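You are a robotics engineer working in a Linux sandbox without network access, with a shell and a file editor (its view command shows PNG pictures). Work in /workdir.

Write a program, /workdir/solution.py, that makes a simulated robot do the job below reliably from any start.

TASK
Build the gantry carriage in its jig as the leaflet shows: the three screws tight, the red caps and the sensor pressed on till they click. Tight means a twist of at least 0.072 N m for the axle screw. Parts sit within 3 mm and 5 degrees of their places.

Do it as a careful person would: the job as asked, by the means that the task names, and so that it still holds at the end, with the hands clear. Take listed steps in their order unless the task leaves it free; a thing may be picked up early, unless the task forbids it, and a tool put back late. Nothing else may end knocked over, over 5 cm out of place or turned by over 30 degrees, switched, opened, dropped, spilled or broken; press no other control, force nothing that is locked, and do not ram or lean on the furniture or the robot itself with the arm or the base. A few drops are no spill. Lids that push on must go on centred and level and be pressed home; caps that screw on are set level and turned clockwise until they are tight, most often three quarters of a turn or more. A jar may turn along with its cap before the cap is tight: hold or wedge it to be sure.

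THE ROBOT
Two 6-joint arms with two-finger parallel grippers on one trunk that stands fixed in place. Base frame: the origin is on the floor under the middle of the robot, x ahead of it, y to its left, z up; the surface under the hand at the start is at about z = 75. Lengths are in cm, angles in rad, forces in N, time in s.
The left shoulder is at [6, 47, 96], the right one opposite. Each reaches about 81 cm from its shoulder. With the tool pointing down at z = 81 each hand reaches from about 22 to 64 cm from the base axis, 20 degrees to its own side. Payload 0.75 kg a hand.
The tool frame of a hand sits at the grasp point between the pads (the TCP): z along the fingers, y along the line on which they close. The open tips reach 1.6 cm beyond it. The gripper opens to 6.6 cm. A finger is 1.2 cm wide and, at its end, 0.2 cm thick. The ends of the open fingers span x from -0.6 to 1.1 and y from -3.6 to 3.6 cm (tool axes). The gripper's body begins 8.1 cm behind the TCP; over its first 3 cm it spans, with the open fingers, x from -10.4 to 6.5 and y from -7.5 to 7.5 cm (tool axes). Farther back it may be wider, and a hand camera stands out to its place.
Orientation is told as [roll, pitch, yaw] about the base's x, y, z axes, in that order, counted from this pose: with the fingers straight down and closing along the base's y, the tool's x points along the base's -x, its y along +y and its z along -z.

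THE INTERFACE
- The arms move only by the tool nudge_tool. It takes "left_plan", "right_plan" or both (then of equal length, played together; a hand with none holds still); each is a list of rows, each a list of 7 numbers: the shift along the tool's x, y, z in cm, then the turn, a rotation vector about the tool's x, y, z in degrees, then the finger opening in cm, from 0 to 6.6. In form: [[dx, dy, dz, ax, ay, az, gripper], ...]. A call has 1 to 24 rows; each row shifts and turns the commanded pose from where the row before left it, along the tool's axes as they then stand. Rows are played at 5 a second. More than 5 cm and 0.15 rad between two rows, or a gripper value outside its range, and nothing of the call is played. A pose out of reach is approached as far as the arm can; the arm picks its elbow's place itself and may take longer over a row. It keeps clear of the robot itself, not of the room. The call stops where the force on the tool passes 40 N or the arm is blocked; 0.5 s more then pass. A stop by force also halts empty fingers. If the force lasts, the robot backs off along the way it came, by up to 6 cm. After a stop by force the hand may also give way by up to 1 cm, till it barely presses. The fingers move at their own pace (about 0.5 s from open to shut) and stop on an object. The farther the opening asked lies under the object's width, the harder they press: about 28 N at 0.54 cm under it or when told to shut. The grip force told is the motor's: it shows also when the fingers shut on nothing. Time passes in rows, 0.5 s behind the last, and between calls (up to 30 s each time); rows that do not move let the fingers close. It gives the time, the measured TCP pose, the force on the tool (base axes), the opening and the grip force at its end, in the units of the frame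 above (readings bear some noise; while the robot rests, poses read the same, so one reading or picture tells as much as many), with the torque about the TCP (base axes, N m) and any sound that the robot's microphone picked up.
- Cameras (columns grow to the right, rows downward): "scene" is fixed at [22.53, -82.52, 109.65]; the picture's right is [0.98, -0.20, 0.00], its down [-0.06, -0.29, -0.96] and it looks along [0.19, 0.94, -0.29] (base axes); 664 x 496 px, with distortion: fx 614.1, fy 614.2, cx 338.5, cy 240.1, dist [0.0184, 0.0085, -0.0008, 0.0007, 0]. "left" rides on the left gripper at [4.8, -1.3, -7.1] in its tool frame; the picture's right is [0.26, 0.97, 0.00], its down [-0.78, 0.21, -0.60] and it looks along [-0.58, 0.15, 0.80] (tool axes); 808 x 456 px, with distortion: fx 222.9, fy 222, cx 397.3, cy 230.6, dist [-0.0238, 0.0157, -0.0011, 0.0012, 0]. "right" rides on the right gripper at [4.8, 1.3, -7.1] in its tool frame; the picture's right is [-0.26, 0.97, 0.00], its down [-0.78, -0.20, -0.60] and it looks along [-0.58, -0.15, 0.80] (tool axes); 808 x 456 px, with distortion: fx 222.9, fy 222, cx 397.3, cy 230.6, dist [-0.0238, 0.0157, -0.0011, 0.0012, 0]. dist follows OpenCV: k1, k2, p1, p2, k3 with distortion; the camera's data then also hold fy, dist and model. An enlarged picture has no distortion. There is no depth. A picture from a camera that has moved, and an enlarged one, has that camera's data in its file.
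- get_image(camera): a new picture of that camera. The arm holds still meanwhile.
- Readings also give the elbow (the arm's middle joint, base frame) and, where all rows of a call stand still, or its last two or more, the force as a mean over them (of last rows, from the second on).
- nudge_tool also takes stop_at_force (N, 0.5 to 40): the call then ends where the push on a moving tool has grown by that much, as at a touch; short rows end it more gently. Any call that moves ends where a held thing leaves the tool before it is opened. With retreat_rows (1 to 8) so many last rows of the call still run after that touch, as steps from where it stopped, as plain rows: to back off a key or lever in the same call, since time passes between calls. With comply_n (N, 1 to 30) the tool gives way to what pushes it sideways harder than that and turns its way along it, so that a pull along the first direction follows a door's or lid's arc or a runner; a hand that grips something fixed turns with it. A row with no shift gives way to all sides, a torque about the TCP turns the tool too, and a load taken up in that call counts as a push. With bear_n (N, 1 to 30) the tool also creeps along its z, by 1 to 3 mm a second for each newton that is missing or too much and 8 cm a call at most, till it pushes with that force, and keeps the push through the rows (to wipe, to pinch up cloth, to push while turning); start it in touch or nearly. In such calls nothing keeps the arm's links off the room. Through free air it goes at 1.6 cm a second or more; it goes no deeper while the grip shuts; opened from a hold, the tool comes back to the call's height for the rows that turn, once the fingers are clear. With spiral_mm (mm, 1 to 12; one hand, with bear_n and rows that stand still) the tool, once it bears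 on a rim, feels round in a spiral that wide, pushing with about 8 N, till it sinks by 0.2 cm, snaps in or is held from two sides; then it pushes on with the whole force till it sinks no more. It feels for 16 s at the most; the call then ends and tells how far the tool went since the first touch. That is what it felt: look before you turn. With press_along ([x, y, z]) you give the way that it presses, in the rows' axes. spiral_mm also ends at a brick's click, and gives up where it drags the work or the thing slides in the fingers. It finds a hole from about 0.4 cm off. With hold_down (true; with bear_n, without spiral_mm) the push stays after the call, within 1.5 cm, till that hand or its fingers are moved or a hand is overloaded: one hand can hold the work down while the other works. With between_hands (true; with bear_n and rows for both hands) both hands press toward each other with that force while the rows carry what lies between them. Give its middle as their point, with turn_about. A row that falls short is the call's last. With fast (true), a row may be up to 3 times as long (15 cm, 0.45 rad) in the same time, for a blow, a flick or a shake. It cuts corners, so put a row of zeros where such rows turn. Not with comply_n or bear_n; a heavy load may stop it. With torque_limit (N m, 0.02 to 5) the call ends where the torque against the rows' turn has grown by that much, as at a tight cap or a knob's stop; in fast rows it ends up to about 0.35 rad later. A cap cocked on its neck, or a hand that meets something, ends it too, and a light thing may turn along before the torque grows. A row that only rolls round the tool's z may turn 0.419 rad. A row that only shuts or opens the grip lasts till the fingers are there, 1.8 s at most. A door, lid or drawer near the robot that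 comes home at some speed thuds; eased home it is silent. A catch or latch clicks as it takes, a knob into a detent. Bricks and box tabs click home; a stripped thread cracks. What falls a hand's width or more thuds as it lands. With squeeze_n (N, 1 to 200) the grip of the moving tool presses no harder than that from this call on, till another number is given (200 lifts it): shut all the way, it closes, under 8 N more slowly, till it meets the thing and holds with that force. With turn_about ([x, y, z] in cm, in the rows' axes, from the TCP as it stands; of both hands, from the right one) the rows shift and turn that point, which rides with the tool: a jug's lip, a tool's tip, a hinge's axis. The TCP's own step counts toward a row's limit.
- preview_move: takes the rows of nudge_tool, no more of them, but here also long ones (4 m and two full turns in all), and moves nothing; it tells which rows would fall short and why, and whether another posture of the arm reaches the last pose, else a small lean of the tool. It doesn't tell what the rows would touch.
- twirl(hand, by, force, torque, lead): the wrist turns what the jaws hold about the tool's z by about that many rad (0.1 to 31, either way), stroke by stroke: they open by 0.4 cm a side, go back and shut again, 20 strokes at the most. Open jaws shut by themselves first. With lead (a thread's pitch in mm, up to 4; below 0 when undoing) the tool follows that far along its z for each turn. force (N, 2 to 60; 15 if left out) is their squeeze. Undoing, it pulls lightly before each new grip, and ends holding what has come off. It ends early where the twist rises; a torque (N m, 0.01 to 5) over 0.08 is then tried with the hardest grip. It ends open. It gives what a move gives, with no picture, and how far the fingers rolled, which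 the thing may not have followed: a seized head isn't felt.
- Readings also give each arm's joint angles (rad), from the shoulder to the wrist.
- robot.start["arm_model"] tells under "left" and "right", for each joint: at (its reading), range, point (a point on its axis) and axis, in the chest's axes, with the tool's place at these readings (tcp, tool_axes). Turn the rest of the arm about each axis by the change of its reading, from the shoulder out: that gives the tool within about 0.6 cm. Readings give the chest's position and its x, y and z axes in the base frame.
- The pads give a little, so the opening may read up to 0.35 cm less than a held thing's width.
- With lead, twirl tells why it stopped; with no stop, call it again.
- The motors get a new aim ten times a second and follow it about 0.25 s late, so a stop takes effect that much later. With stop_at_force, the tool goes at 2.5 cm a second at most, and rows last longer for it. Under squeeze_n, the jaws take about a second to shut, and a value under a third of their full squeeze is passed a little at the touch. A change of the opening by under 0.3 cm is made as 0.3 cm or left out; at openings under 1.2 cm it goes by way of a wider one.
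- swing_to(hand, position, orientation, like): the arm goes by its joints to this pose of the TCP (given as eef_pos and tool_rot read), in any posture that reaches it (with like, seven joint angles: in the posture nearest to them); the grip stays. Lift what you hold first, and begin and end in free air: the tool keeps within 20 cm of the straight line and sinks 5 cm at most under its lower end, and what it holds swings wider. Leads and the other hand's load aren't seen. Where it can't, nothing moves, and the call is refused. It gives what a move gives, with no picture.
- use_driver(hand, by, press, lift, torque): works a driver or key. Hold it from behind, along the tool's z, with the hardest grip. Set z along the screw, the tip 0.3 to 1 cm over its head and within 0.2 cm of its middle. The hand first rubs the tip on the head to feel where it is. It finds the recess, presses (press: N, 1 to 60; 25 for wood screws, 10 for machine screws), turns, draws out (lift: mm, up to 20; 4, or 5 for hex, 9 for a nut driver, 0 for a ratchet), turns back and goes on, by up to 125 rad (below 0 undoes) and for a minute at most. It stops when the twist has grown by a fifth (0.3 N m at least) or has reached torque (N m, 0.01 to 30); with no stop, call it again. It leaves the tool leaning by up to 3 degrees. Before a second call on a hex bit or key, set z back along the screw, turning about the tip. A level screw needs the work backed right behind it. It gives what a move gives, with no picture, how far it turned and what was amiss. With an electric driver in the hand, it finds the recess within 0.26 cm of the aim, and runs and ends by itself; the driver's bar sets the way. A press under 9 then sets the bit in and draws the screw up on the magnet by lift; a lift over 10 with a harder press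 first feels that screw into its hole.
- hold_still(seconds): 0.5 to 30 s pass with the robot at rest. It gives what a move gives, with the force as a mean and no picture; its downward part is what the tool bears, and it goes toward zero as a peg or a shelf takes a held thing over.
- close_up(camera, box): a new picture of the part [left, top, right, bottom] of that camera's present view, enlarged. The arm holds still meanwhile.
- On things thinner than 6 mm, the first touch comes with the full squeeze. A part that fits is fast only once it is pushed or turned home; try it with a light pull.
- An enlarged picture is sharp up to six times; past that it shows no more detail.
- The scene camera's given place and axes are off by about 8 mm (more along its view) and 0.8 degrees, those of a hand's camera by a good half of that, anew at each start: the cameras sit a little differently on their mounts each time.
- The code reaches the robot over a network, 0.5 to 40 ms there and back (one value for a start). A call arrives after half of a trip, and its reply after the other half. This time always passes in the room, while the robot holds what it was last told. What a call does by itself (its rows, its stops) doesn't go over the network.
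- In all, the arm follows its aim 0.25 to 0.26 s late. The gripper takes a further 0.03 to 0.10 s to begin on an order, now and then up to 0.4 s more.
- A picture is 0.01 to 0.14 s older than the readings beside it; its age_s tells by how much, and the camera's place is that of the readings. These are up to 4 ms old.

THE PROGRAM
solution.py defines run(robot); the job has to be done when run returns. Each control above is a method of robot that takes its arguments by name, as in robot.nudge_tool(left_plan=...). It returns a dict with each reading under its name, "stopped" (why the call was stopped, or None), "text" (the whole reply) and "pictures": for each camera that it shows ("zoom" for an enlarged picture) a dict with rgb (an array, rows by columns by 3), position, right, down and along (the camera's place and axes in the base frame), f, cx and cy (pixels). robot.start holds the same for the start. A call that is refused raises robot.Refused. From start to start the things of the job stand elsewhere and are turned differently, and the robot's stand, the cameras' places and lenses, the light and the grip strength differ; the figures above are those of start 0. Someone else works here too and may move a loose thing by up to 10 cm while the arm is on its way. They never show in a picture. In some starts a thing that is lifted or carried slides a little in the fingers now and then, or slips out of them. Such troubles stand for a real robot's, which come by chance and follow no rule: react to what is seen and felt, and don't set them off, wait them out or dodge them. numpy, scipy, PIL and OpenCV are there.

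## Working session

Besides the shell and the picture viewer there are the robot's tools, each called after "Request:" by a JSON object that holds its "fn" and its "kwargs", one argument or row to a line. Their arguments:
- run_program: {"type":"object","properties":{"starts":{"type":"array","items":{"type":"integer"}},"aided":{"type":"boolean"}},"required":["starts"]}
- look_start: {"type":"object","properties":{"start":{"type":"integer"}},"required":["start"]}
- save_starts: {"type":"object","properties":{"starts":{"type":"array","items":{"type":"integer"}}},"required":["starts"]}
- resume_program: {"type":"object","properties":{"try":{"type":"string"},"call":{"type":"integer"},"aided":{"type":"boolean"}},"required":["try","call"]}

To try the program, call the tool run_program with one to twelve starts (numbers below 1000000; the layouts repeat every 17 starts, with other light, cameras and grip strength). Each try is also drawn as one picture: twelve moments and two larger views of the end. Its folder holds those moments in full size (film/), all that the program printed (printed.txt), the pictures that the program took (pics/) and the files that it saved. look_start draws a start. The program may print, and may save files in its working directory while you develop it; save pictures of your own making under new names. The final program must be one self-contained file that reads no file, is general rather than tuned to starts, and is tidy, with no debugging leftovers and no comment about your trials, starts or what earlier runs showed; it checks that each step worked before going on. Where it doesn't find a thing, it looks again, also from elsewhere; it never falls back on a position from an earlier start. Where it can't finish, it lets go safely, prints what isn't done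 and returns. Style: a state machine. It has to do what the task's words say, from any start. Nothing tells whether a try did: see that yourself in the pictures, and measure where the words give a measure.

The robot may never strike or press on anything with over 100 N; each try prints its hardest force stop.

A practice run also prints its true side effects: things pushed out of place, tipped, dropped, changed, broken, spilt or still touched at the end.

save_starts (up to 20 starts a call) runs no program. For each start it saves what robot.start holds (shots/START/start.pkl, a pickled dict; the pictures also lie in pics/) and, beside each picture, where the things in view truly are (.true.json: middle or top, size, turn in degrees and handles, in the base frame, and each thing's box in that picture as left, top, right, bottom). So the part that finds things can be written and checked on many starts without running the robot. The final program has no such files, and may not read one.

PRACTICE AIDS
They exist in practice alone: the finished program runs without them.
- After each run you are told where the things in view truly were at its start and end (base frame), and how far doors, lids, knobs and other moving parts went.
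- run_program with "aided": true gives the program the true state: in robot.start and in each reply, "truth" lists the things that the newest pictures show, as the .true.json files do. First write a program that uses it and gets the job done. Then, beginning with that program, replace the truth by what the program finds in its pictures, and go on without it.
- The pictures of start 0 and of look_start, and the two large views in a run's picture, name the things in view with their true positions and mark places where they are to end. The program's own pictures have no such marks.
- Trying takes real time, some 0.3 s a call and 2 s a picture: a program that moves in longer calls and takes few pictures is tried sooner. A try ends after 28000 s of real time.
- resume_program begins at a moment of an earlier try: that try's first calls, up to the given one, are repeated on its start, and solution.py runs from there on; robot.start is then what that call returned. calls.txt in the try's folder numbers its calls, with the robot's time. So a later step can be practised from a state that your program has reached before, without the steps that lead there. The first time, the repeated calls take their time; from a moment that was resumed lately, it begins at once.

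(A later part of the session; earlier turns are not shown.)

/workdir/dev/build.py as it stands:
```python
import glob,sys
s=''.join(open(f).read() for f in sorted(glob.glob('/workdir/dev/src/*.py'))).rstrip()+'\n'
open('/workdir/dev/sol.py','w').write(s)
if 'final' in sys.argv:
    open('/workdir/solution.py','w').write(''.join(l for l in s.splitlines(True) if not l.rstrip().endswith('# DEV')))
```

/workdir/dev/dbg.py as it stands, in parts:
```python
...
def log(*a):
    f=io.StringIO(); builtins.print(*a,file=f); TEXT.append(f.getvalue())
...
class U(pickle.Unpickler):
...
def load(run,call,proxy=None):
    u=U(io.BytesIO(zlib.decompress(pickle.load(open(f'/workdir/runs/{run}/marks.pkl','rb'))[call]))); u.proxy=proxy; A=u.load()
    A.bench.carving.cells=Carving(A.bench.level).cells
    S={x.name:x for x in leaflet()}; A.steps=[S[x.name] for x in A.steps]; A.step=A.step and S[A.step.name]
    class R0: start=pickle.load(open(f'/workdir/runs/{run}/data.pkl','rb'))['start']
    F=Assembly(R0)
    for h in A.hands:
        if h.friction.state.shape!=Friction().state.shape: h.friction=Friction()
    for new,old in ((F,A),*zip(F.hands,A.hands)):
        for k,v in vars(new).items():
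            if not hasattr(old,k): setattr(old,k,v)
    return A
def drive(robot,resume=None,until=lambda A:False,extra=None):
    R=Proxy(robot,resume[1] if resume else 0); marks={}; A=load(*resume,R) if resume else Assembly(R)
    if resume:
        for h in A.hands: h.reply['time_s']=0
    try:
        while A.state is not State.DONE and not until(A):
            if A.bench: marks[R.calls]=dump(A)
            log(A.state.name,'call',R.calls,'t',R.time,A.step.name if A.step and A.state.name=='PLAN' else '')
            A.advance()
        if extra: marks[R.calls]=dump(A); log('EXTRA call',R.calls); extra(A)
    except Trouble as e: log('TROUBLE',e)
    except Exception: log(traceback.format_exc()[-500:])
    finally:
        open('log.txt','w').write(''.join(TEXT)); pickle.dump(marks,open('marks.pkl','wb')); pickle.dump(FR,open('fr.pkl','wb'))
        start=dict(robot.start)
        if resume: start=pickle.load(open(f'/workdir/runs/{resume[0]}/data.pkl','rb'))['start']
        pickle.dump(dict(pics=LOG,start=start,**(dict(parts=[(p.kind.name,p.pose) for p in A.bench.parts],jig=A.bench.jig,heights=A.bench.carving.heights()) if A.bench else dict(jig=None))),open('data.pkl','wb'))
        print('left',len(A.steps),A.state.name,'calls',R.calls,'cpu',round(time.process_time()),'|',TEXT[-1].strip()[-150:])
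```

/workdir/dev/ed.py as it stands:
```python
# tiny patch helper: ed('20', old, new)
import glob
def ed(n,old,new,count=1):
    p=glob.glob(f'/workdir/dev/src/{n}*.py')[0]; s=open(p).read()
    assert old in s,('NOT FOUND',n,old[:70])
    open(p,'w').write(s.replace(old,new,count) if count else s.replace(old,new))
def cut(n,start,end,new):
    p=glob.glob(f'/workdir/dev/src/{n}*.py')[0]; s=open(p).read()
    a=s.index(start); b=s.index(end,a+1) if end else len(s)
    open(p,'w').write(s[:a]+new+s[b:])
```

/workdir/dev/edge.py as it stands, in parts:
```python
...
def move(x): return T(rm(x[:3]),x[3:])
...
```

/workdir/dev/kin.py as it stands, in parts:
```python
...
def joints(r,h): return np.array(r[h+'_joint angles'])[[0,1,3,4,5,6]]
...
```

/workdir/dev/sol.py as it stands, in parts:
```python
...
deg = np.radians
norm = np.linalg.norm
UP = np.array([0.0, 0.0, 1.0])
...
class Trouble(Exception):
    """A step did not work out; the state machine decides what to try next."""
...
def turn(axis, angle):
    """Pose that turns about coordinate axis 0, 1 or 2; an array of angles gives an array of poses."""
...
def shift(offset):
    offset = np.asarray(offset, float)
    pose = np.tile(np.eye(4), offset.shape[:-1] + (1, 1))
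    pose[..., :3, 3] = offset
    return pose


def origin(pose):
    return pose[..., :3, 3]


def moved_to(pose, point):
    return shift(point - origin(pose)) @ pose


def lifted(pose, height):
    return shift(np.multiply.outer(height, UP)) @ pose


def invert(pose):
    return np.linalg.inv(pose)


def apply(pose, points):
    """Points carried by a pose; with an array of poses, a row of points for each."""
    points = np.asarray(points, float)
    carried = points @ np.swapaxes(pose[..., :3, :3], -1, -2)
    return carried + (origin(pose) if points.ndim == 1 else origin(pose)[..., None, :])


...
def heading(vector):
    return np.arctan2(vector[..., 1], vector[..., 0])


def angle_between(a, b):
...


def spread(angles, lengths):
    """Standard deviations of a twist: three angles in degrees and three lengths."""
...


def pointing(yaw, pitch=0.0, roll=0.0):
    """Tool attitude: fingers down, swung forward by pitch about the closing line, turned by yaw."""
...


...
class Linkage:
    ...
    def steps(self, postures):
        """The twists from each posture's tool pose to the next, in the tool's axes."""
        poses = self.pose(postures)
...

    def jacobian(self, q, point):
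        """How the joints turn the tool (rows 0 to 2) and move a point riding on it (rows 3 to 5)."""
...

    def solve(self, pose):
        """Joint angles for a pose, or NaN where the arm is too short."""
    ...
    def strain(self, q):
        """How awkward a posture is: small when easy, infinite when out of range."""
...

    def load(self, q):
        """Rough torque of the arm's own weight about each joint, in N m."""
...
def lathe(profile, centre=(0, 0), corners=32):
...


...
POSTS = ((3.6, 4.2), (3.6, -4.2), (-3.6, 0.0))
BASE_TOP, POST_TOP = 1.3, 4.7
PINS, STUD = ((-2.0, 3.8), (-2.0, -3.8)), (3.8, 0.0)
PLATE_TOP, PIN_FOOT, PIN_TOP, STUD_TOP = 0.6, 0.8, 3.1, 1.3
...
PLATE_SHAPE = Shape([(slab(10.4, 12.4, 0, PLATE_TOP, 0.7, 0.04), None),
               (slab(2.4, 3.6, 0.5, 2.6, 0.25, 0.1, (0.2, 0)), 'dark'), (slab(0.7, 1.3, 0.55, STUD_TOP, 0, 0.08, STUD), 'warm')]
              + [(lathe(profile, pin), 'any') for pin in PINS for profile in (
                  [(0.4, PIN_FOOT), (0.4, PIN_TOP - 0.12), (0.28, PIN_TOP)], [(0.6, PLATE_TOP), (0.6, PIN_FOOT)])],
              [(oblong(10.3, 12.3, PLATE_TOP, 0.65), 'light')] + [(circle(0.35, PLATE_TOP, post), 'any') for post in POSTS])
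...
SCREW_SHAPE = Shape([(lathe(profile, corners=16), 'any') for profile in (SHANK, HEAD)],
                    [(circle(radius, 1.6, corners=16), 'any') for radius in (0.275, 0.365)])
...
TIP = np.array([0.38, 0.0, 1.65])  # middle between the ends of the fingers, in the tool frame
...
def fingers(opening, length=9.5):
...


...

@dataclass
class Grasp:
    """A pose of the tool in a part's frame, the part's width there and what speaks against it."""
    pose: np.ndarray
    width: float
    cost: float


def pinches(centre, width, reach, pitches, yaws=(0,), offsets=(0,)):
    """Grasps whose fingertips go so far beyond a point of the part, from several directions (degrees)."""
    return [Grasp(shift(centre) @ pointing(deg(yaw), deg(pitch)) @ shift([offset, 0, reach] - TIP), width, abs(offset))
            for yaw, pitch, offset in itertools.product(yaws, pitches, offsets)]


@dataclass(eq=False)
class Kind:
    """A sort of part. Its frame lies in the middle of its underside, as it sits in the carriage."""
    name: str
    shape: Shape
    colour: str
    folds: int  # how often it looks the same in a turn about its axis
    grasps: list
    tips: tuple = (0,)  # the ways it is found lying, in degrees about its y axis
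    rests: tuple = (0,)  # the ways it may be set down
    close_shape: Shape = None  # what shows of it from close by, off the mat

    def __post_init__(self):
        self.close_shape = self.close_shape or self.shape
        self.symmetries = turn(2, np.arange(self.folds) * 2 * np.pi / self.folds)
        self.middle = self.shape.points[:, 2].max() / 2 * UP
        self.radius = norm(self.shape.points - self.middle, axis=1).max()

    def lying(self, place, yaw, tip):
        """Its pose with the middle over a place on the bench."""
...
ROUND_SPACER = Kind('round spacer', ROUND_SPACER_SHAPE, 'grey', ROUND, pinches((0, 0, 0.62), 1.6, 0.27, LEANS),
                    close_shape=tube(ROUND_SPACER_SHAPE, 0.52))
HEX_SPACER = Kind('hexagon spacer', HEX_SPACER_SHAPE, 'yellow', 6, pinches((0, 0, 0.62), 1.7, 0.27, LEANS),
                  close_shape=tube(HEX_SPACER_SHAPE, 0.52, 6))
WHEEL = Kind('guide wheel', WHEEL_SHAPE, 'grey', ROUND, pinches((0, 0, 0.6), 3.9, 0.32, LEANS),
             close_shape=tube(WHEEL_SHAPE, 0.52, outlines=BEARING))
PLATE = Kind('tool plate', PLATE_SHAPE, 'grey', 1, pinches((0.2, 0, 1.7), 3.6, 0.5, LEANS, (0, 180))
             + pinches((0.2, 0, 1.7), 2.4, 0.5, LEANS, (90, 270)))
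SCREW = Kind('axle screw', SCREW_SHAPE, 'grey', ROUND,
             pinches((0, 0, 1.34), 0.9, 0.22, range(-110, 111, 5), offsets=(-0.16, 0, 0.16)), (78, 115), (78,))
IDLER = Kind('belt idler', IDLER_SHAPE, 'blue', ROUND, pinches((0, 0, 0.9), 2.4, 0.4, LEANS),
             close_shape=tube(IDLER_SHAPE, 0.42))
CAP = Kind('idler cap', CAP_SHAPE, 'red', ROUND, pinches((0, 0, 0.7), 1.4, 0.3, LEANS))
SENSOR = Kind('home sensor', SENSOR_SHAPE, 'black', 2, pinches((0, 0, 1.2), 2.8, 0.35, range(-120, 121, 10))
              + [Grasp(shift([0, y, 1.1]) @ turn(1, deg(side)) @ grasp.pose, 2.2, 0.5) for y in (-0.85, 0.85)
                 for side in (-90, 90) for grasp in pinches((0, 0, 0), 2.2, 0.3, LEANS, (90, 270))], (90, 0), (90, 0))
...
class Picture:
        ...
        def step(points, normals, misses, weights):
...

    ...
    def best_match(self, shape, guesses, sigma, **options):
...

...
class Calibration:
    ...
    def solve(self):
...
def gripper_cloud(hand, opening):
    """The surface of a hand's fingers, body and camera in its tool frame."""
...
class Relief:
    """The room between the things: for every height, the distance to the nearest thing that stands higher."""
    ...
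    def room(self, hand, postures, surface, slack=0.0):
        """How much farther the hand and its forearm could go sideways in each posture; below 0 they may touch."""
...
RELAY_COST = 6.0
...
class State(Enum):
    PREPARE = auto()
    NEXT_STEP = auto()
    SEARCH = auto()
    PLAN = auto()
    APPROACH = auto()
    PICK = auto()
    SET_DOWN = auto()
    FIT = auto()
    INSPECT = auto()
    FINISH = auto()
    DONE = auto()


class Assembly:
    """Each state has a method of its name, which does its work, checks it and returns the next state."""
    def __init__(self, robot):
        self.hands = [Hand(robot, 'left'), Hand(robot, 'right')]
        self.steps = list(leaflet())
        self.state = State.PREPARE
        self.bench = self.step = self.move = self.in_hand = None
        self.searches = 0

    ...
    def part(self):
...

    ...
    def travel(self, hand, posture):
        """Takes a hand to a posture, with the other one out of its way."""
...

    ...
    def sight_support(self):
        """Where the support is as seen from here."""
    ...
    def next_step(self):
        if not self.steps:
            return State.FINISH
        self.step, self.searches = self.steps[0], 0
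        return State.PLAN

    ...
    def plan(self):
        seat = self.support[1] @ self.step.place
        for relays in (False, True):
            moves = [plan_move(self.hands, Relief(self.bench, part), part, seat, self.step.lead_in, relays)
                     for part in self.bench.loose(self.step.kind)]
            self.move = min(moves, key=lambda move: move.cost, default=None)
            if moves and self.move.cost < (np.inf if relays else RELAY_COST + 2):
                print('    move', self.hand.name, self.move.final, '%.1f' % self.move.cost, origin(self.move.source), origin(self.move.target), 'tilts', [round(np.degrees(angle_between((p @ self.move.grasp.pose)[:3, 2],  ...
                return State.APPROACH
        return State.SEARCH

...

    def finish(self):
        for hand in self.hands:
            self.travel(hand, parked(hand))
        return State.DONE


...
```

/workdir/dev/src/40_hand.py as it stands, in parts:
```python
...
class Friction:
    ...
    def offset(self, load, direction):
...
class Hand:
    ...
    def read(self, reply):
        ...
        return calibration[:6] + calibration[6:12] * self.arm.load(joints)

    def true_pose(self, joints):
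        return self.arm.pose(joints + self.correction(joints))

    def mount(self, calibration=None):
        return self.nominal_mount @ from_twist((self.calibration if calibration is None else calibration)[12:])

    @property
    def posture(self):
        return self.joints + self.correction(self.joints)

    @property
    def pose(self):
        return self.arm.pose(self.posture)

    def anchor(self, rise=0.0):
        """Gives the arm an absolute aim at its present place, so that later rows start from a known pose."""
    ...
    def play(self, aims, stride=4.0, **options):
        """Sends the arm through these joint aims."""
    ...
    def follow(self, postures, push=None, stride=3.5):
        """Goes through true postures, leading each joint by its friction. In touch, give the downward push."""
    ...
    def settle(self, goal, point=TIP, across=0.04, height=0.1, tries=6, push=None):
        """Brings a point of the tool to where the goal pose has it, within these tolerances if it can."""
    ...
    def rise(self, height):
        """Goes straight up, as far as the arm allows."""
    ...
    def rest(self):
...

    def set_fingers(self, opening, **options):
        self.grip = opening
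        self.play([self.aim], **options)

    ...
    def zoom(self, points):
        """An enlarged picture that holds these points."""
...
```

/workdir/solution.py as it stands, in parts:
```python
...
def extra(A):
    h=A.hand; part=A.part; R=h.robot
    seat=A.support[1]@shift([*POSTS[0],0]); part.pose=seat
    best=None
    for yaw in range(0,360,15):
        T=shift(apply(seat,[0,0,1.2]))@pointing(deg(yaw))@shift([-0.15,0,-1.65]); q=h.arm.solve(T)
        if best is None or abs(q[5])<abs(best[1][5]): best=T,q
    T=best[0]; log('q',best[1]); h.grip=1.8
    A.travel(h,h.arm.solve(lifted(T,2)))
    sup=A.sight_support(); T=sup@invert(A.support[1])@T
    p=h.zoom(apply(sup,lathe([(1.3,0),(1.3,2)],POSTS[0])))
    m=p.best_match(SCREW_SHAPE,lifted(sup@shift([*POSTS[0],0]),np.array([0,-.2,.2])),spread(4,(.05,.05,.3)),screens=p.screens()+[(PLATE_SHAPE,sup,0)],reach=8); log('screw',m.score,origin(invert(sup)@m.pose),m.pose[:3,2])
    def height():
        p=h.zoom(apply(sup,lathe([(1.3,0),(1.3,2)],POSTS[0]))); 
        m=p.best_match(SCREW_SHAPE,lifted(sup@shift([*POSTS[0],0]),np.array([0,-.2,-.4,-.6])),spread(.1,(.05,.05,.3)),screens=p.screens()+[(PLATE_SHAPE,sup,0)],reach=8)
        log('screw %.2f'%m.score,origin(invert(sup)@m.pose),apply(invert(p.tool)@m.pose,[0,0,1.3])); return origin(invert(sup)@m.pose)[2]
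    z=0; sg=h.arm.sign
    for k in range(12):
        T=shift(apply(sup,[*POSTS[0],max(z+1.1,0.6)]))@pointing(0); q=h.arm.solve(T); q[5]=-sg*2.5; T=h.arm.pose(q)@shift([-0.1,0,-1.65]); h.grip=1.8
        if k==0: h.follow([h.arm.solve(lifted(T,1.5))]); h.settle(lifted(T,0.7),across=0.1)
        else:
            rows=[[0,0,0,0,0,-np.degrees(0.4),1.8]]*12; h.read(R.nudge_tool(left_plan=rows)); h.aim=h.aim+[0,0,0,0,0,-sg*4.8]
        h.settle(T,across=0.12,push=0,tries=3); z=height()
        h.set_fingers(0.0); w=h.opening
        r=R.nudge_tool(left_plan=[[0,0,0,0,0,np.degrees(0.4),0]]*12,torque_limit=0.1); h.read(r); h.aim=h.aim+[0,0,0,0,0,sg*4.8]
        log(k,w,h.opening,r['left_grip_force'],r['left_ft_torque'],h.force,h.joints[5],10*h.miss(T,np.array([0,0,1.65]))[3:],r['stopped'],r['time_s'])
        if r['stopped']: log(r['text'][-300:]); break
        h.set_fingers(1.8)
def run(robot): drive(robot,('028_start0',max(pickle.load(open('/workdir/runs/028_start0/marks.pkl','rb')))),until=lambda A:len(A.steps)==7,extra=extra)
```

```bash
cd /workdir; dev/lg 030_start0 EXTRA | cut -c1-200 | head -70
```

```text
EXTRA call 556
q [ 0.85 0.9 0.93 -0. 1.31 0.06]
 support 0.90 [ 0.69 -1.03 2.32] [-0.05 -0.02 -0.06] #2
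screw 0.6538461538461539 [ 3.58 4.23 -0.52] [ 0.11 -0.05 0.99] #3
screw 0.92 [ 3.63 4.12 -0.02] [ 0.26 -0.06 1.42] #4
0 0.77 0.77 28.2 [0.14, 0.13, 0.06] [ 4. -5.8 0.9] -2.2502889435202893 [ 0.21 1.89 -4.03] None 626.0
screw 0.16 [ 3.62 4.22 -0.66] [-0.02 -0.01 2.16] #5
1 0.78 0.78 27.6 [0.11, 0.01, 0.05] [ 1.9 -1.8 0.2] -2.260483016739932 [-1.63 2.8 -6.69] None 635.6
screw 0.22 [ 3.61 4.2 -0.59] [-0.07 0.22 2.36] #6
2 0.0 0.0 21.8 [0.05, -0.13, 0.09] [ 1.5 -1.2 5.3] -2.2731286171321603 [-0.7 0. 0.33] None 645.8
screw 0.17 [ 3.55 4.21 -0.41] [0.03 0.05 1.45] #7
3 0.0 0.0 22.0 [-0.08, -0.06, 0.04] [ 1.9 -2.7 0.7] -2.269187634627027 [-0.11 -1.08 -0.03] None 656.3
screw 0.16 [ 3.6 4.2 -0.36] [ 0.09 -0.04 1.4 ] #8
4 0.0 0.0 22.5 [-0.03, -0.09, 0.05] [-1.1 0.4 -0.4] -2.2569302336496406 [-1.88 1.8 -3.8 ] None 667.6
screw 0.16 [ 3.6 4.2 -0.39] [ 0.02 -0.02 1.45] #9
5 0.0 0.0 21.6 [-0.06, -0.03, 0.07] [ 0.2 0. -0.3] -2.250872603058868 [ 1.13 -1. 0.81] None 677.3
screw 0.17 [ 3.6 4.19 -0.41] [ 0.11 -0.06 1.48] #10
6 0.0 0.0 21.5 [0.07, -0.07, 0.03] [-1. 1.4 -0.6] -2.265403558649812 [-1.93 3.02 -5.38] None 686.5
screw 0.16 [ 3.6 4.21 -0.39] [ 0.12 -0.08 1.41] #11
7 0.0 0.0 21.8 [-0.09, -0.06, 0.06] [-3.5 3.5 -0.4] -2.2507922899421757 [ 0.47 -2.16 0.1 ] None 695.0
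screw 0.16 [ 3.6 4.19 -0.35] [0.2 0.05 1.41] #12
8 0.0 0.0 22.0 [0.1, 0.03, 0.08] [ 1.4 -0.6 -0.3] -2.2518411895019987 [-0.29 -0.98 0.22] None 703.3
screw 0.16 [ 3.62 4.22 -0.37] [ 0.09 -0.11 1.49] #13
9 0.0 0.0 22.1 [0.02, 0.08, 0.08] [ 4.2 -4. 0.2] -2.253336546941309 [-1.68 3.47 -5.72] None 711.7
screw 0.17 [ 3.61 4.18 -0.3 ] [0.18 0.04 1.45] #14
10 0.0 0.0 22.0 [0.01, -0.03, 0.08] [ 0.9 -1.7 -0.1] -2.269919232616802 [ 0.39 -0.19 -0.52] None 721.6
screw 0.17 [ 3.59 4.19 -0.27] [ 0.2 -0.04 1.46] #15
11 0.0 0.0 22.3 [-0.08, -0.03, 0.07] [ 0.7 -1.1 -0.5] -2.2514126897495594 [ 0.02 -1.16 0.04] None 730.8
```

```bash
cd /workdir; cat > /tmp/p.py <<'EOF'
import sys; sys.path.insert(0,'/workdir/dev')
from ed import *
ed('40','''    def set_fingers(self''','''    def bearing_aim(self, push):
        """The aim with which the tool pushes down so hard from where it is."""
        torque = -self.arm.jacobian(self.joints, origin(self.arm.pose(self.joints)))[5] / 100
        direction = np.where(abs(torque) > 0.1, np.sign(torque), 0)
        return self.joints + self.COMPLIANCE * push * torque - self.friction.offset(self.arm.load(self.joints), direction)

    def set_fingers(self''')
s=open('/workdir/solution.py').read()
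a=s.index("    z=0; sg"); b=s.index("def run(")
s=s[:a]+'''    z=0; sg=h.arm.sign
    T=shift(apply(sup,[*POSTS[0],1.15]))@pointing(0); q=h.arm.solve(T); q[5]=-sg*2.5; T=h.arm.pose(q)@shift([-0.1,0,-1.65]); h.grip=1.8
    h.follow([h.arm.solve(lifted(T,1.5))]); h.settle(lifted(T,0.7),across=0.1); h.settle(T,across=0.1,push=0); h.rest()
    tip=np.array([0,0,1.65])
    for k in range(14):
        if k:
            rows=[[0,0,0,0,0,-np.degrees(0.4),1.8]]*12; h.read(R.nudge_tool(left_plan=rows)); h.aim=h.aim+[0,0,0,0,0,-sg*4.8]
        z=height(); a=apply(invert(sup)@h.pose,tip)
        h.set_fingers(0.0); w=h.opening; h.play([h.bearing_aim(2)])
        r=R.nudge_tool(left_plan=[[0,0,0,0,0,np.degrees(0.4),0]]*12,torque_limit=0.1); h.read(r); h.aim=h.aim+[0,0,0,0,0,sg*4.8]
        log(k,w,h.opening,r['left_grip_force'],r['left_ft_torque'],h.force,'%.2f'%h.joints[5],a,apply(invert(sup)@h.pose,tip),r['stopped'])
        if r['stopped'] or w<0.5: log(r['text'][-300:]); height(); break
        h.rest(); h.set_fingers(1.8)
'''+s[b:]
open('/workdir/solution.py','w').write(s)
EOF
python3 /tmp/p.py; python3 dev/build.py
```

```text
(no output)
```

Request:
{"fn": "resume_program", "kwargs": {
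  "try": "028_start0",
  "call": 553
}}

```text
start 0: the program ran to its end; ended at 649 s after 35 calls; force stops 0; side effects: gc screw2 is still touched; picture: runs/031_start0/film.png
truly, at the start (base frame, cm): round spacer middle [55.0, -5.9, 75.5], turned -25.0 degrees; round spacer middle [23.6, 1.4, 75.5], turned 62.0 degrees; hexagon spacer middle [45.6, 23.1, 75.5], turned 127.0 degrees; round spacer middle [52.0, 10.8, 75.5], turned 9.0 degrees; round spacer middle [37.6, 21.7, 75.5], turned -128.0 degrees; hexagon spacer middle [37.7, 13.6, 75.5], turned -111.0 degrees; guide wheel middle [56.5, -0.2, 75.5], turned 72.0 degrees; guide wheel middle [54.5, 32.7, 75.5], turned 161.0 degrees; guide wheel middle [34.5, 42.1, 75.5], turned 52.0 degrees; tool plate middle [28.4, 22.1, 76.6], turned -91.0 degrees; belt idler middle [32.5, -26.4, 75.7], turned -123.0 degrees; belt idler middle [36.9, -11.9, 75.7], turned 161.0 degrees; axle screw middle [49.8, -12.3, 75.3], turned -17.0 degrees; axle screw middle [31.9, -10.8, 75.3], turned 104.0 degrees; axle screw middle [27.5, -23.8, 75.3], turned -41.0 degrees; idler cap middle [46.5, 17.0, 75.5], turned 5.0 degrees
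truly, at the end (base frame, cm): round spacer middle [43.1, -3.4, 79.0], turned -27.0 degrees; round spacer middle [43.1, -3.4, 76.9], turned -84.0 degrees; hexagon spacer middle [35.9, 0.8, 76.9], turned 30.0 degrees; guide wheel middle [35.9, 0.8, 77.9], turned -7.0 degrees; guide wheel middle [43.1, -3.4, 77.9], turned -114.0 degrees; guide wheel middle [43.1, 5.0, 77.9], turned 129.0 degrees; tool plate middle [39.5, 0.8, 81.0], turned -90.0 degrees; belt idler middle [32.5, -26.4, 75.7], turned -123.0 degrees; belt idler middle [36.9, -11.9, 75.7], turned 161.0 degrees; axle screw middle [49.8, -12.3, 75.3], turned -17.0 degrees; axle screw middle [43.1, 5.0, 80.1], turned -15.0 degrees; axle screw middle [27.5, -23.8, 75.3], turned -41.0 degrees; idler cap middle [46.5, 17.0, 75.5], turned 5.0 degrees; idler cap middle [35.0, -35.3, 75.5], turned 151.0 degrees; home sensor middle [26.7, 7.2, 75.8], turned -54.0 degrees; axle plate middle [39.5, 0.8, 77.7], turned -90.0 degrees
truly, parts that move: way bar (green end pushed in: it drives in; red: o slides from -5 (shut) to 5 (open) mm: 5 at the start, 5 to 5 on the way, 5 at the end
left 7 NEXT_STEP calls 588 cpu 2 | screw 0.00 [3.6 4.2 0. ] [-0.03  0.14  1.63]
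```

```bash
cd /workdir; dev/lg 031_start0 EXTRA | cut -c1-200 | head -70
```

```text
EXTRA call 556
q [ 0.85 0.9 0.93 -0. 1.31 0.06]
 support 0.91 [ 0.51 -0.77 2.31] [ 0.07 0.04 -0.06] #2
screw 0.8484848484848485 [ 3.57 4.2 -0.05] [-0. 0.02 1. ] #3
screw 0.90 [ 3.64 4.1 -0.07] [ 0.21 -0.03 1.56] #4
0 0.74 0.74 27.9 [0.0, 0.12, 0.08] [ 5.7 -6.4 9.3] -2.26 [3.59 4.31 1.14] [3.42 4.25 1.07] None
screw 0.45 [ 3.6 4.22 -0.05] [-0.08 -0.11 1.73] #5
1 0.76 0.74 27.6 [-0.09, 0.03, 0.1] [ 1.8 -2.4 6.2] -2.25 [3.5 4.13 1.33] [3.5 4.26 1.14] None
screw 0.91 [ 3.56 4.2 -0.14] [ 0.01 -0.02 1.83] #6
2 0.0 0.0 22.3 [-0.05, 0.02, 0.11] [-0.2 0.6 6.5] -2.24 [3.54 4.2 1.34] [3.62 4.34 1.28] None
.79
right_grip_force: 0.0
right_joint angles: [0.103, -0.396, 0.0, 2.07, -0.065, 1.475, 0.054]
right_elbow: [-0.08, -47.6, 126.0]
left joints allow a turn about the tool's z of: [0.698, -5.236]
chest position: [0.01, 0.01, 96.01]
chest axes: [[1.0, 0.0, 0.0], [0.0, 1.0, 0.0001], [0.0, -0.0001, 1.0]]
screw 0.00 [3.6 4.2 0. ] [-0.03 0.14 1.63] #7
```

```bash
cd /workdir; cat > /tmp/p.py <<'EOF'
import sys; sys.path.insert(0,'/workdir/dev')
from ed import *
ed('20',"BASE_TOP, POST_TOP = 1.3, 4.7","BASE_TOP, POST_TOP = 1.35, 4.5")
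ed('40','''    def set_fingers(self''','''    def spin(self, angle, **options):
        """Rolls the tool about its own axis; tells whether it got all the way."""
        count = 1 + int(abs(angle) / 0.4)
        rows = count * [[0, 0, 0, 0, 0, np.degrees(angle) / count, self.grip]]
        self.read(self.robot.nudge_tool(**{self.name + '_plan': rows}, **options))
        self.aim = self.aim + np.eye(6)[5] * self.arm.sign * angle
        return not self.reply['stopped']

    def set_fingers(self''')
open('/workdir/dev/src/75_wrench.py','w').write('''# --------------------------------------------------------------------------------- turning screws

THREAD_PITCH, SCREW_TRAVEL = 0.08, 0.6
HEAD_OPENING = 1.6
HEAD_POINT = np.array([0.12, 0.0, TIP[2]])  # where the screw's axis passes between the fingertips


@dataclass
class Stance:
    """How a hand stands over a screw: the tool's attitudes, rolled on step by step, in which it has room."""
    hand: Hand
    attitudes: np.ndarray
    cost: float
    STEP = 0.1

    def stroke(self, gap):
        """The longest stroke in which the fingertips hold a head this far above the plate, and stay off the plate.

        Gives the first attitude, the angle and the height of the fingertips' middle above the plate.
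        """
        lowest = apply(self.attitudes, fingers(0.8, 0.02).points - HEAD_POINT)[..., 2].min(1)
        highest = 0.4 * abs(self.attitudes[:, 2, 1])
        for count in range(len(lowest), 3, -1):
            low, high = (np.lib.stride_tricks.sliding_window_view(edge, count) for edge in (lowest, highest))
            spans = high.max(1) - low.min(1)
            if spans.min() < gap + 0.13 or count == 6:
                first = spans.argmin()
                return self.attitudes[first], self.STEP * (count - 1), max(gap - 0.2, 0.1) - low[first].min()


def take_stance(hands, relief, hole):
    """The most upright stance over a hole of the plate that leaves room for long strokes."""
    stances = []
    for hand, lean in itertools.product(hands, deg(np.arange(0, 21, 1.5))):
        tool = moved_to(pointing(heading(hole - hand.arm.shoulder), lean), hole + 0.15 * UP) @ shift([0, 0, -TIP[2]])
        postures = np.tile(hand.arm.solve(tool), (55, 1))
        postures[:, 5] = hand.arm.sign * Stance.STEP * np.arange(-27, 28)
        if np.isfinite(hand.arm.strain(postures[27]) + hand.arm.strain(hand.arm.solve(lifted(tool, 1.5)))):
            runs, count = ndimage.label(relief.room(hand, postures, gripper_cloud(hand, HEAD_OPENING), -0.1) > -0.3)
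            for run in (runs == k for k in range(1, count + 1) if (runs == k).sum() > 6):
                attitudes = hand.arm.pose(postures[run])
                attitudes[:, :3, 3] = 0
                stances.append(Stance(hand, attitudes, hand.arm.strain(postures[27]) + 25 * lean + 60 / run.sum()))
    if not stances:
        raise Trouble('no hand has room to turn the screw')
    return min(stances, key=lambda stance: stance.cost)


''')
cut('85','@dataclass',None,'''@dataclass
class Step:
    """A part to be put on the jig or on the plate, or a screw that is to be turned in there."""
    name: str
    kind: Kind
    place: np.ndarray
    lead_in: float = 0.0  # how far above its place the part engages
    on_plate: bool = False
    turns: float = 0.0  # infinite for "until tight"


def leaflet():
    posts = list(zip(('rear left', 'rear right', 'front'), POSTS))
    pins = list(zip(('left', 'right'), PINS))
    spacers = (ROUND_SPACER, ROUND_SPACER, HEX_SPACER)
    for layer, kinds, z in (('lower ', spacers, 1.4), ('', (WHEEL,) * 3, 2.4), ('upper ', spacers, 3.5)):
        for (name, post), kind in zip(posts, kinds):
            yield Step(f'{layer}{kind.name} on the {name} post', kind, shift([*post, z]) @ turn(2, deg(30)), POST_TOP - z)
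    yield Step(PLATE.name, PLATE, shift(POST_TOP * UP))
    for name, post in posts:
        yield Step(f'{SCREW.name} in the {name} post', SCREW, shift([*post, 0]), PLATE_TOP, True)
    # One screw is only started at first, so that the plate can still settle on the next.
    for (name, post), turns in zip(posts[2:] + posts, (1.5, np.inf, np.inf, np.inf)):
        yield Step(f'{"tightening" if turns == np.inf else "starting"} the {name} screw', SCREW, shift([*post, 0]),
                   on_plate=True, turns=turns)
    for name, pin in pins:
        yield Step(f'{IDLER.name} on the {name} pin', IDLER, shift([*pin, PIN_FOOT]), PIN_TOP - PIN_FOOT, True)
    yield Step(SENSOR.name, SENSOR, shift([*STUD, PLATE_TOP]), STUD_TOP - PLATE_TOP, True)
    for name, pin in pins:
        yield Step(f'{CAP.name} on the {name} pin', CAP, shift([*pin, 2.2]), PIN_TOP - 2.2, True)


''')
ed('90',"    INSPECT = auto()\n","    INSPECT = auto()\n    TIGHTEN = auto()\n")
ed('90','''        self.bench = self.step = self.move = self.in_hand = None
''','''        self.bench = self.step = self.move = self.hand = self.part = self.in_hand = None
''')
cut('90','''    @property
    def hand(self):''','''    @property
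    def support''','')
ed('90','''            if moves and self.move.cost < (np.inf if relays else RELAY_COST + 2):
''','''            if moves and self.move.cost < (np.inf if relays else RELAY_COST + 2):
                self.hand, self.part = self.move.hand, self.move.part
''')
ed('90','''self.steps[0], 0
        return State.PLAN''','''self.steps[0], 0
        return State.TIGHTEN if self.step.turns else State.PLAN''')
ed('90','''    def finish(self):''','''    def sight_head(self, plate):
        """How far the head of the screw stands above the plate, or None if it is not in its hole."""
        start = plate @ self.step.place
        picture = self.hand.zoom(apply(start, lathe([(1.0, 0.3), (1.0, 1.8)])))
        match = picture.best_match(SCREW_SHAPE, lifted(start, -np.linspace(0, SCREW_TRAVEL, 5)), spread(1, (0.06, 0.06, 0.2)),
                                   screens=picture.screens() + [(PLATE_SHAPE, plate, 0)], reach=8)
        print('    head %.2f' % match.score, origin(invert(start) @ match.pose))  # DEV
        if match.score < 0.55:
            return None
        self.part.pose = match.pose
        return max(SCREW_TRAVEL + origin(invert(start) @ match.pose)[2], 0)

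    def tighten(self):
        """Turns a screw in with the fingertips, stroke by stroke, until it resists with the twist that is asked."""
        hole = self.step.place[:3, 3] + PLATE_TOP * UP
        self.part = min((part for part in self.bench.parts if part.fitted),
                        key=lambda part: norm(part.middle - apply(self.support[1], hole)))
        stance = take_stance(self.hands, Relief(self.bench, self.part), apply(self.support[1], hole))
        hand = self.hand = stance.hand
        print('    stance', hand.name, len(stance.attitudes), np.degrees(angle_between(stance.attitudes[0, :3, 2], -UP)))  # DEV

        def tool(attitude, height):
            return moved_to(attitude, apply(plate, hole + height * UP)) @ shift(-HEAD_POINT)

        plate, hand.grip = self.support[1], HEAD_OPENING
        self.travel(hand, hand.arm.solve(tool(stance.stroke(SCREW_TRAVEL)[0], 1.9)))
        plate = self.sight_support()
        gap, turned = self.sight_head(plate), 0
        if gap is None:
            raise Trouble('the screw is not in its hole')
        hand.settle(tool(stance.stroke(SCREW_TRAVEL)[0], 1.3), HEAD_POINT, across=0.12, height=0.2, tries=3)
        for k in range(30):
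            attitude, angle, height = stance.stroke(gap)
            grip = tool(attitude, height)
            hand.spin(hand.arm.sign * (hand.arm.solve(grip)[5] - hand.posture[5]))
            hand.settle(grip, HEAD_POINT, across=0.15, height=0.07, push=0)
            hand.set_fingers(0.0)
            width, before, miss = hand.opening, hand.joints[5], hand.miss(grip, HEAD_POINT)[3:]  # DEV
            hand.play([hand.bearing_aim(1)])
            before = hand.joints[5]
            free = hand.spin(angle, torque_limit=0.1)
            angle = abs(hand.joints[5] - before)
            print('    stroke gap %.2f h %.2f' % (gap, height), 10 * miss, width, hand.opening, '%.2f' % angle, free, hand.reply[hand.name + '_ft_torque'][2], hand.force[2], 10 * hand.miss(grip, HEAD_POINT)[3:])  # DEV
            if not free:
                hand.anchor()
            hand.grip = HEAD_OPENING
            hand.rest()
            turned += angle / 2 / np.pi
            gap = max(gap - THREAD_PITCH * angle / 2 / np.pi, 0)
            if k % 3 == 2 or not free:
                self.sight_head(plate)
            if turned > self.step.turns or k > 15:
                break
        hand.rise(1.9)
        self.steps.pop(0)
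        return State.NEXT_STEP

    def finish(self):''')
EOF
python3 /tmp/p.py; python3 - <<'EOF'
s=open('/workdir/dev/dbg.py').read()
s=s.replace("A.steps=[S[x.name] for x in A.steps];","A.steps=[S[x.name] for x in A.steps if x.name in S] if any(x.turns for x in A.steps) or not A.steps else list(S.values())[list(S).index(A.steps[0].name):];")
s=s.replace("    F=Assembly(R0)\n","    F=Assembly(R0)\n    if 'hand' not in vars(A) and A.move: A.hand,A.part=A.move.hand,A.move.part\n")
s=s.replace("def drive(robot,resume=None,until=lambda A:False,extra=None):","def drive(robot,resume=None,until=lambda A:False,extra=None,pre=None):").replace("    try:\n        while","    if pre: pre(A)\n    try:\n        while")
open('/workdir/dev/dbg.py','w').write(s)
EOF
cat > dev/rs <<'EOF'
#!/bin/bash
# rs RUN CALL 'until-expression' 'statement run first'
cd /workdir; python3 dev/build.py
if [ "$1" = 0 ]; then R=None; else R="('$1',$2)"; fi
cat > solution.py <<EOT
import sys; sys.path.insert(0,'/workdir/dev')
from dbg import *
def pre(A): ${4:-pass}
def run(robot): drive(robot,$R,until=lambda A:${3:-False},pre=pre)
EOT
EOF
dev/rs 028_start0 553 'not A.steps' "A.steps=[A.steps[0]]+[s for s in A.steps if s.name=='tightening the rear left screw']"
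```

```text
(no output)
```

Request:
{"fn": "resume_program", "kwargs": {
  "try": "028_start0",
  "call": 553
}}

```text
start 0: the program ran to its end; ended at 611 s after 6 calls; force stops 0; side effects: none; picture: runs/032_start0/film.png
truly, at the start (base frame, cm): round spacer middle [55.0, -5.9, 75.5], turned -25.0 degrees; round spacer middle [23.6, 1.4, 75.5], turned 62.0 degrees; hexagon spacer middle [45.6, 23.1, 75.5], turned 127.0 degrees; round spacer middle [52.0, 10.8, 75.5], turned 9.0 degrees; round spacer middle [37.6, 21.7, 75.5], turned -128.0 degrees; hexagon spacer middle [37.7, 13.6, 75.5], turned -111.0 degrees; guide wheel middle [56.5, -0.2, 75.5], turned 72.0 degrees; guide wheel middle [54.5, 32.7, 75.5], turned 161.0 degrees; guide wheel middle [34.5, 42.1, 75.5], turned 52.0 degrees; tool plate middle [28.4, 22.1, 76.6], turned -91.0 degrees; belt idler middle [32.5, -26.4, 75.7], turned -123.0 degrees; belt idler middle [36.9, -11.9, 75.7], turned 161.0 degrees; axle screw middle [49.8, -12.3, 75.3], turned -17.0 degrees; axle screw middle [31.9, -10.8, 75.3], turned 104.0 degrees; axle screw middle [27.5, -23.8, 75.3], turned -41.0 degrees; idler cap middle [46.5, 17.0, 75.5], turned 5.0 degrees
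truly, at the end (base frame, cm): round spacer middle [43.2, -3.5, 79.0], turned -27.0 degrees; round spacer middle [43.2, -3.5, 76.9], turned -84.0 degrees; hexagon spacer middle [35.9, 0.8, 76.9], turned 30.0 degrees; guide wheel middle [35.9, 0.8, 77.9], turned -7.0 degrees; guide wheel middle [43.1, -3.5, 77.9], turned -114.0 degrees; guide wheel middle [43.2, 5.0, 77.9], turned 129.0 degrees; tool plate middle [39.6, 0.8, 81.0], turned -90.0 degrees; belt idler middle [32.5, -26.4, 75.7], turned -123.0 degrees; belt idler middle [36.9, -11.9, 75.7], turned 161.0 degrees; axle screw middle [49.8, -12.3, 75.3], turned -17.0 degrees; axle screw middle [43.1, 5.0, 80.3], turned 74.0 degrees; axle screw middle [27.5, -23.8, 75.3], turned -41.0 degrees; idler cap middle [46.5, 17.0, 75.5], turned 5.0 degrees; idler cap middle [35.0, -35.3, 75.5], turned 151.0 degrees; home sensor middle [26.7, 7.2, 75.8], turned -54.0 degrees; axle plate middle [39.5, 0.8, 77.7], turned -90.0 degrees
truly, parts that move: way bar (green end pushed in: it drives in; red: o slides from -5 (shut) to 5 (open) mm: 5 at the start, 5 to 5 on the way, 5 at the end
left 1 TIGHTEN calls 559 cpu 1 | TROUBLE the carriage cannot be made out
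```

```bash
cd /workdir; dev/lg 032_start0 TIGHTEN | cut -c1-200 | head -70
```

```text
TIGHTEN call 556 t 606.7 
 stance left 55 1.0147510892217546e-14
 support 0.44 [1.69 5.04 2.97] [ 0.13 -0.43 -0.36] #2
TROUBLE the carriage cannot be made out
```

```bash
cd /workdir && ls && ls dev dev/src && wc -l dev/src/*.py && cat dev/rs dev/lg dev/build.py dev/ed.py
```

```text
dev
pics
runs
shots
solution.py
start0
v
dev:
__pycache__
an1.py
an2.py
an3.py
an4.py
an5.py
an6.py
build.py
calib0.py
dbg.py
ed.py
edge.py
geo.py
geo2.py
geo3.py
geo4.py
geo5.py
geo6.py
kin.py
lg
mont.py
off.py
plotq.py
reb.py
rect.py
rs
sol.py
src
t1.py
t10.py
t11.py
t12.py
t13.py
t14.py
t15.py
t16.py
t17.py
t18.py
t19.py
t2.py
t20.py
t21.py
t3.py
t4.py
t5.py
t6.py
t7.py
t8.py
t9.py
topdown.py
why.py
x0.pkl

dev/src:
10_geometry.py
20_shapes.py
25_kinds.py
30_pictures.py
40_hand.py
50_calibration.py
60_bench.py
65_room.py
70_plan.py
75_wrench.py
80_survey.py
85_steps.py
90_assembly.py
  168 dev/src/10_geometry.py
  149 dev/src/20_shapes.py
   78 dev/src/25_kinds.py
  212 dev/src/30_pictures.py
  197 dev/src/40_hand.py
   59 dev/src/50_calibration.py
  133 dev/src/60_bench.py
   92 dev/src/65_room.py
   78 dev/src/70_plan.py
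   48 dev/src/75_wrench.py
   78 dev/src/80_survey.py
   34 dev/src/85_steps.py
  320 dev/src/90_assembly.py
 1646 total
#!/bin/bash
# rs RUN CALL 'until-expression' 'statement run first'
cd /workdir; python3 dev/build.py
if [ "$1" = 0 ]; then R=None; else R="('$1',$2)"; fi
cat > solution.py <<EOT
import sys; sys.path.insert(0,'/workdir/dev')
from dbg import *
def pre(A): ${4:-pass}
def run(robot): drive(robot,$R,until=lambda A:${3:-False},pre=pre)
EOT
#!/bin/bash
# lg RUN [from-pattern] : the log without servo steps
sed -n "/${2:-.}/,\$p" /workdir/runs/$1/log.txt | grep -v "^      ${3:-step}" | awk '/^      pic/{p=$2;next} /^(      way|APPROACH|PICK|NEXT_STEP|INSPECT)/{next} {sub(/^ +/," ");gsub(/ +/," ");print $0 (p?" " p:"");p=""}' | cut -c1-150
import glob,sys
s=''.join(open(f).read() for f in sorted(glob.glob('/workdir/dev/src/*.py'))).rstrip()+'\n'
open('/workdir/dev/sol.py','w').write(s)
if 'final' in sys.argv:
    open('/workdir/solution.py','w').write(''.join(l for l in s.splitlines(True) if not l.rstrip().endswith('# DEV')))
# tiny patch helper: ed('20', old, new)
import glob
def ed(n,old,new,count=1):
    p=glob.glob(f'/workdir/dev/src/{n}*.py')[0]; s=open(p).read()
    assert old in s,('NOT FOUND',n,old[:70])
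    open(p,'w').write(s.replace(old,new,count) if count else s.replace(old,new))
def cut(n,start,end,new):
    p=glob.glob(f'/workdir/dev/src/{n}*.py')[0]; s=open(p).read()
    a=s.index(start); b=s.index(end,a+1) if end else len(s)
    open(p,'w').write(s[:a]+new+s[b:])
```

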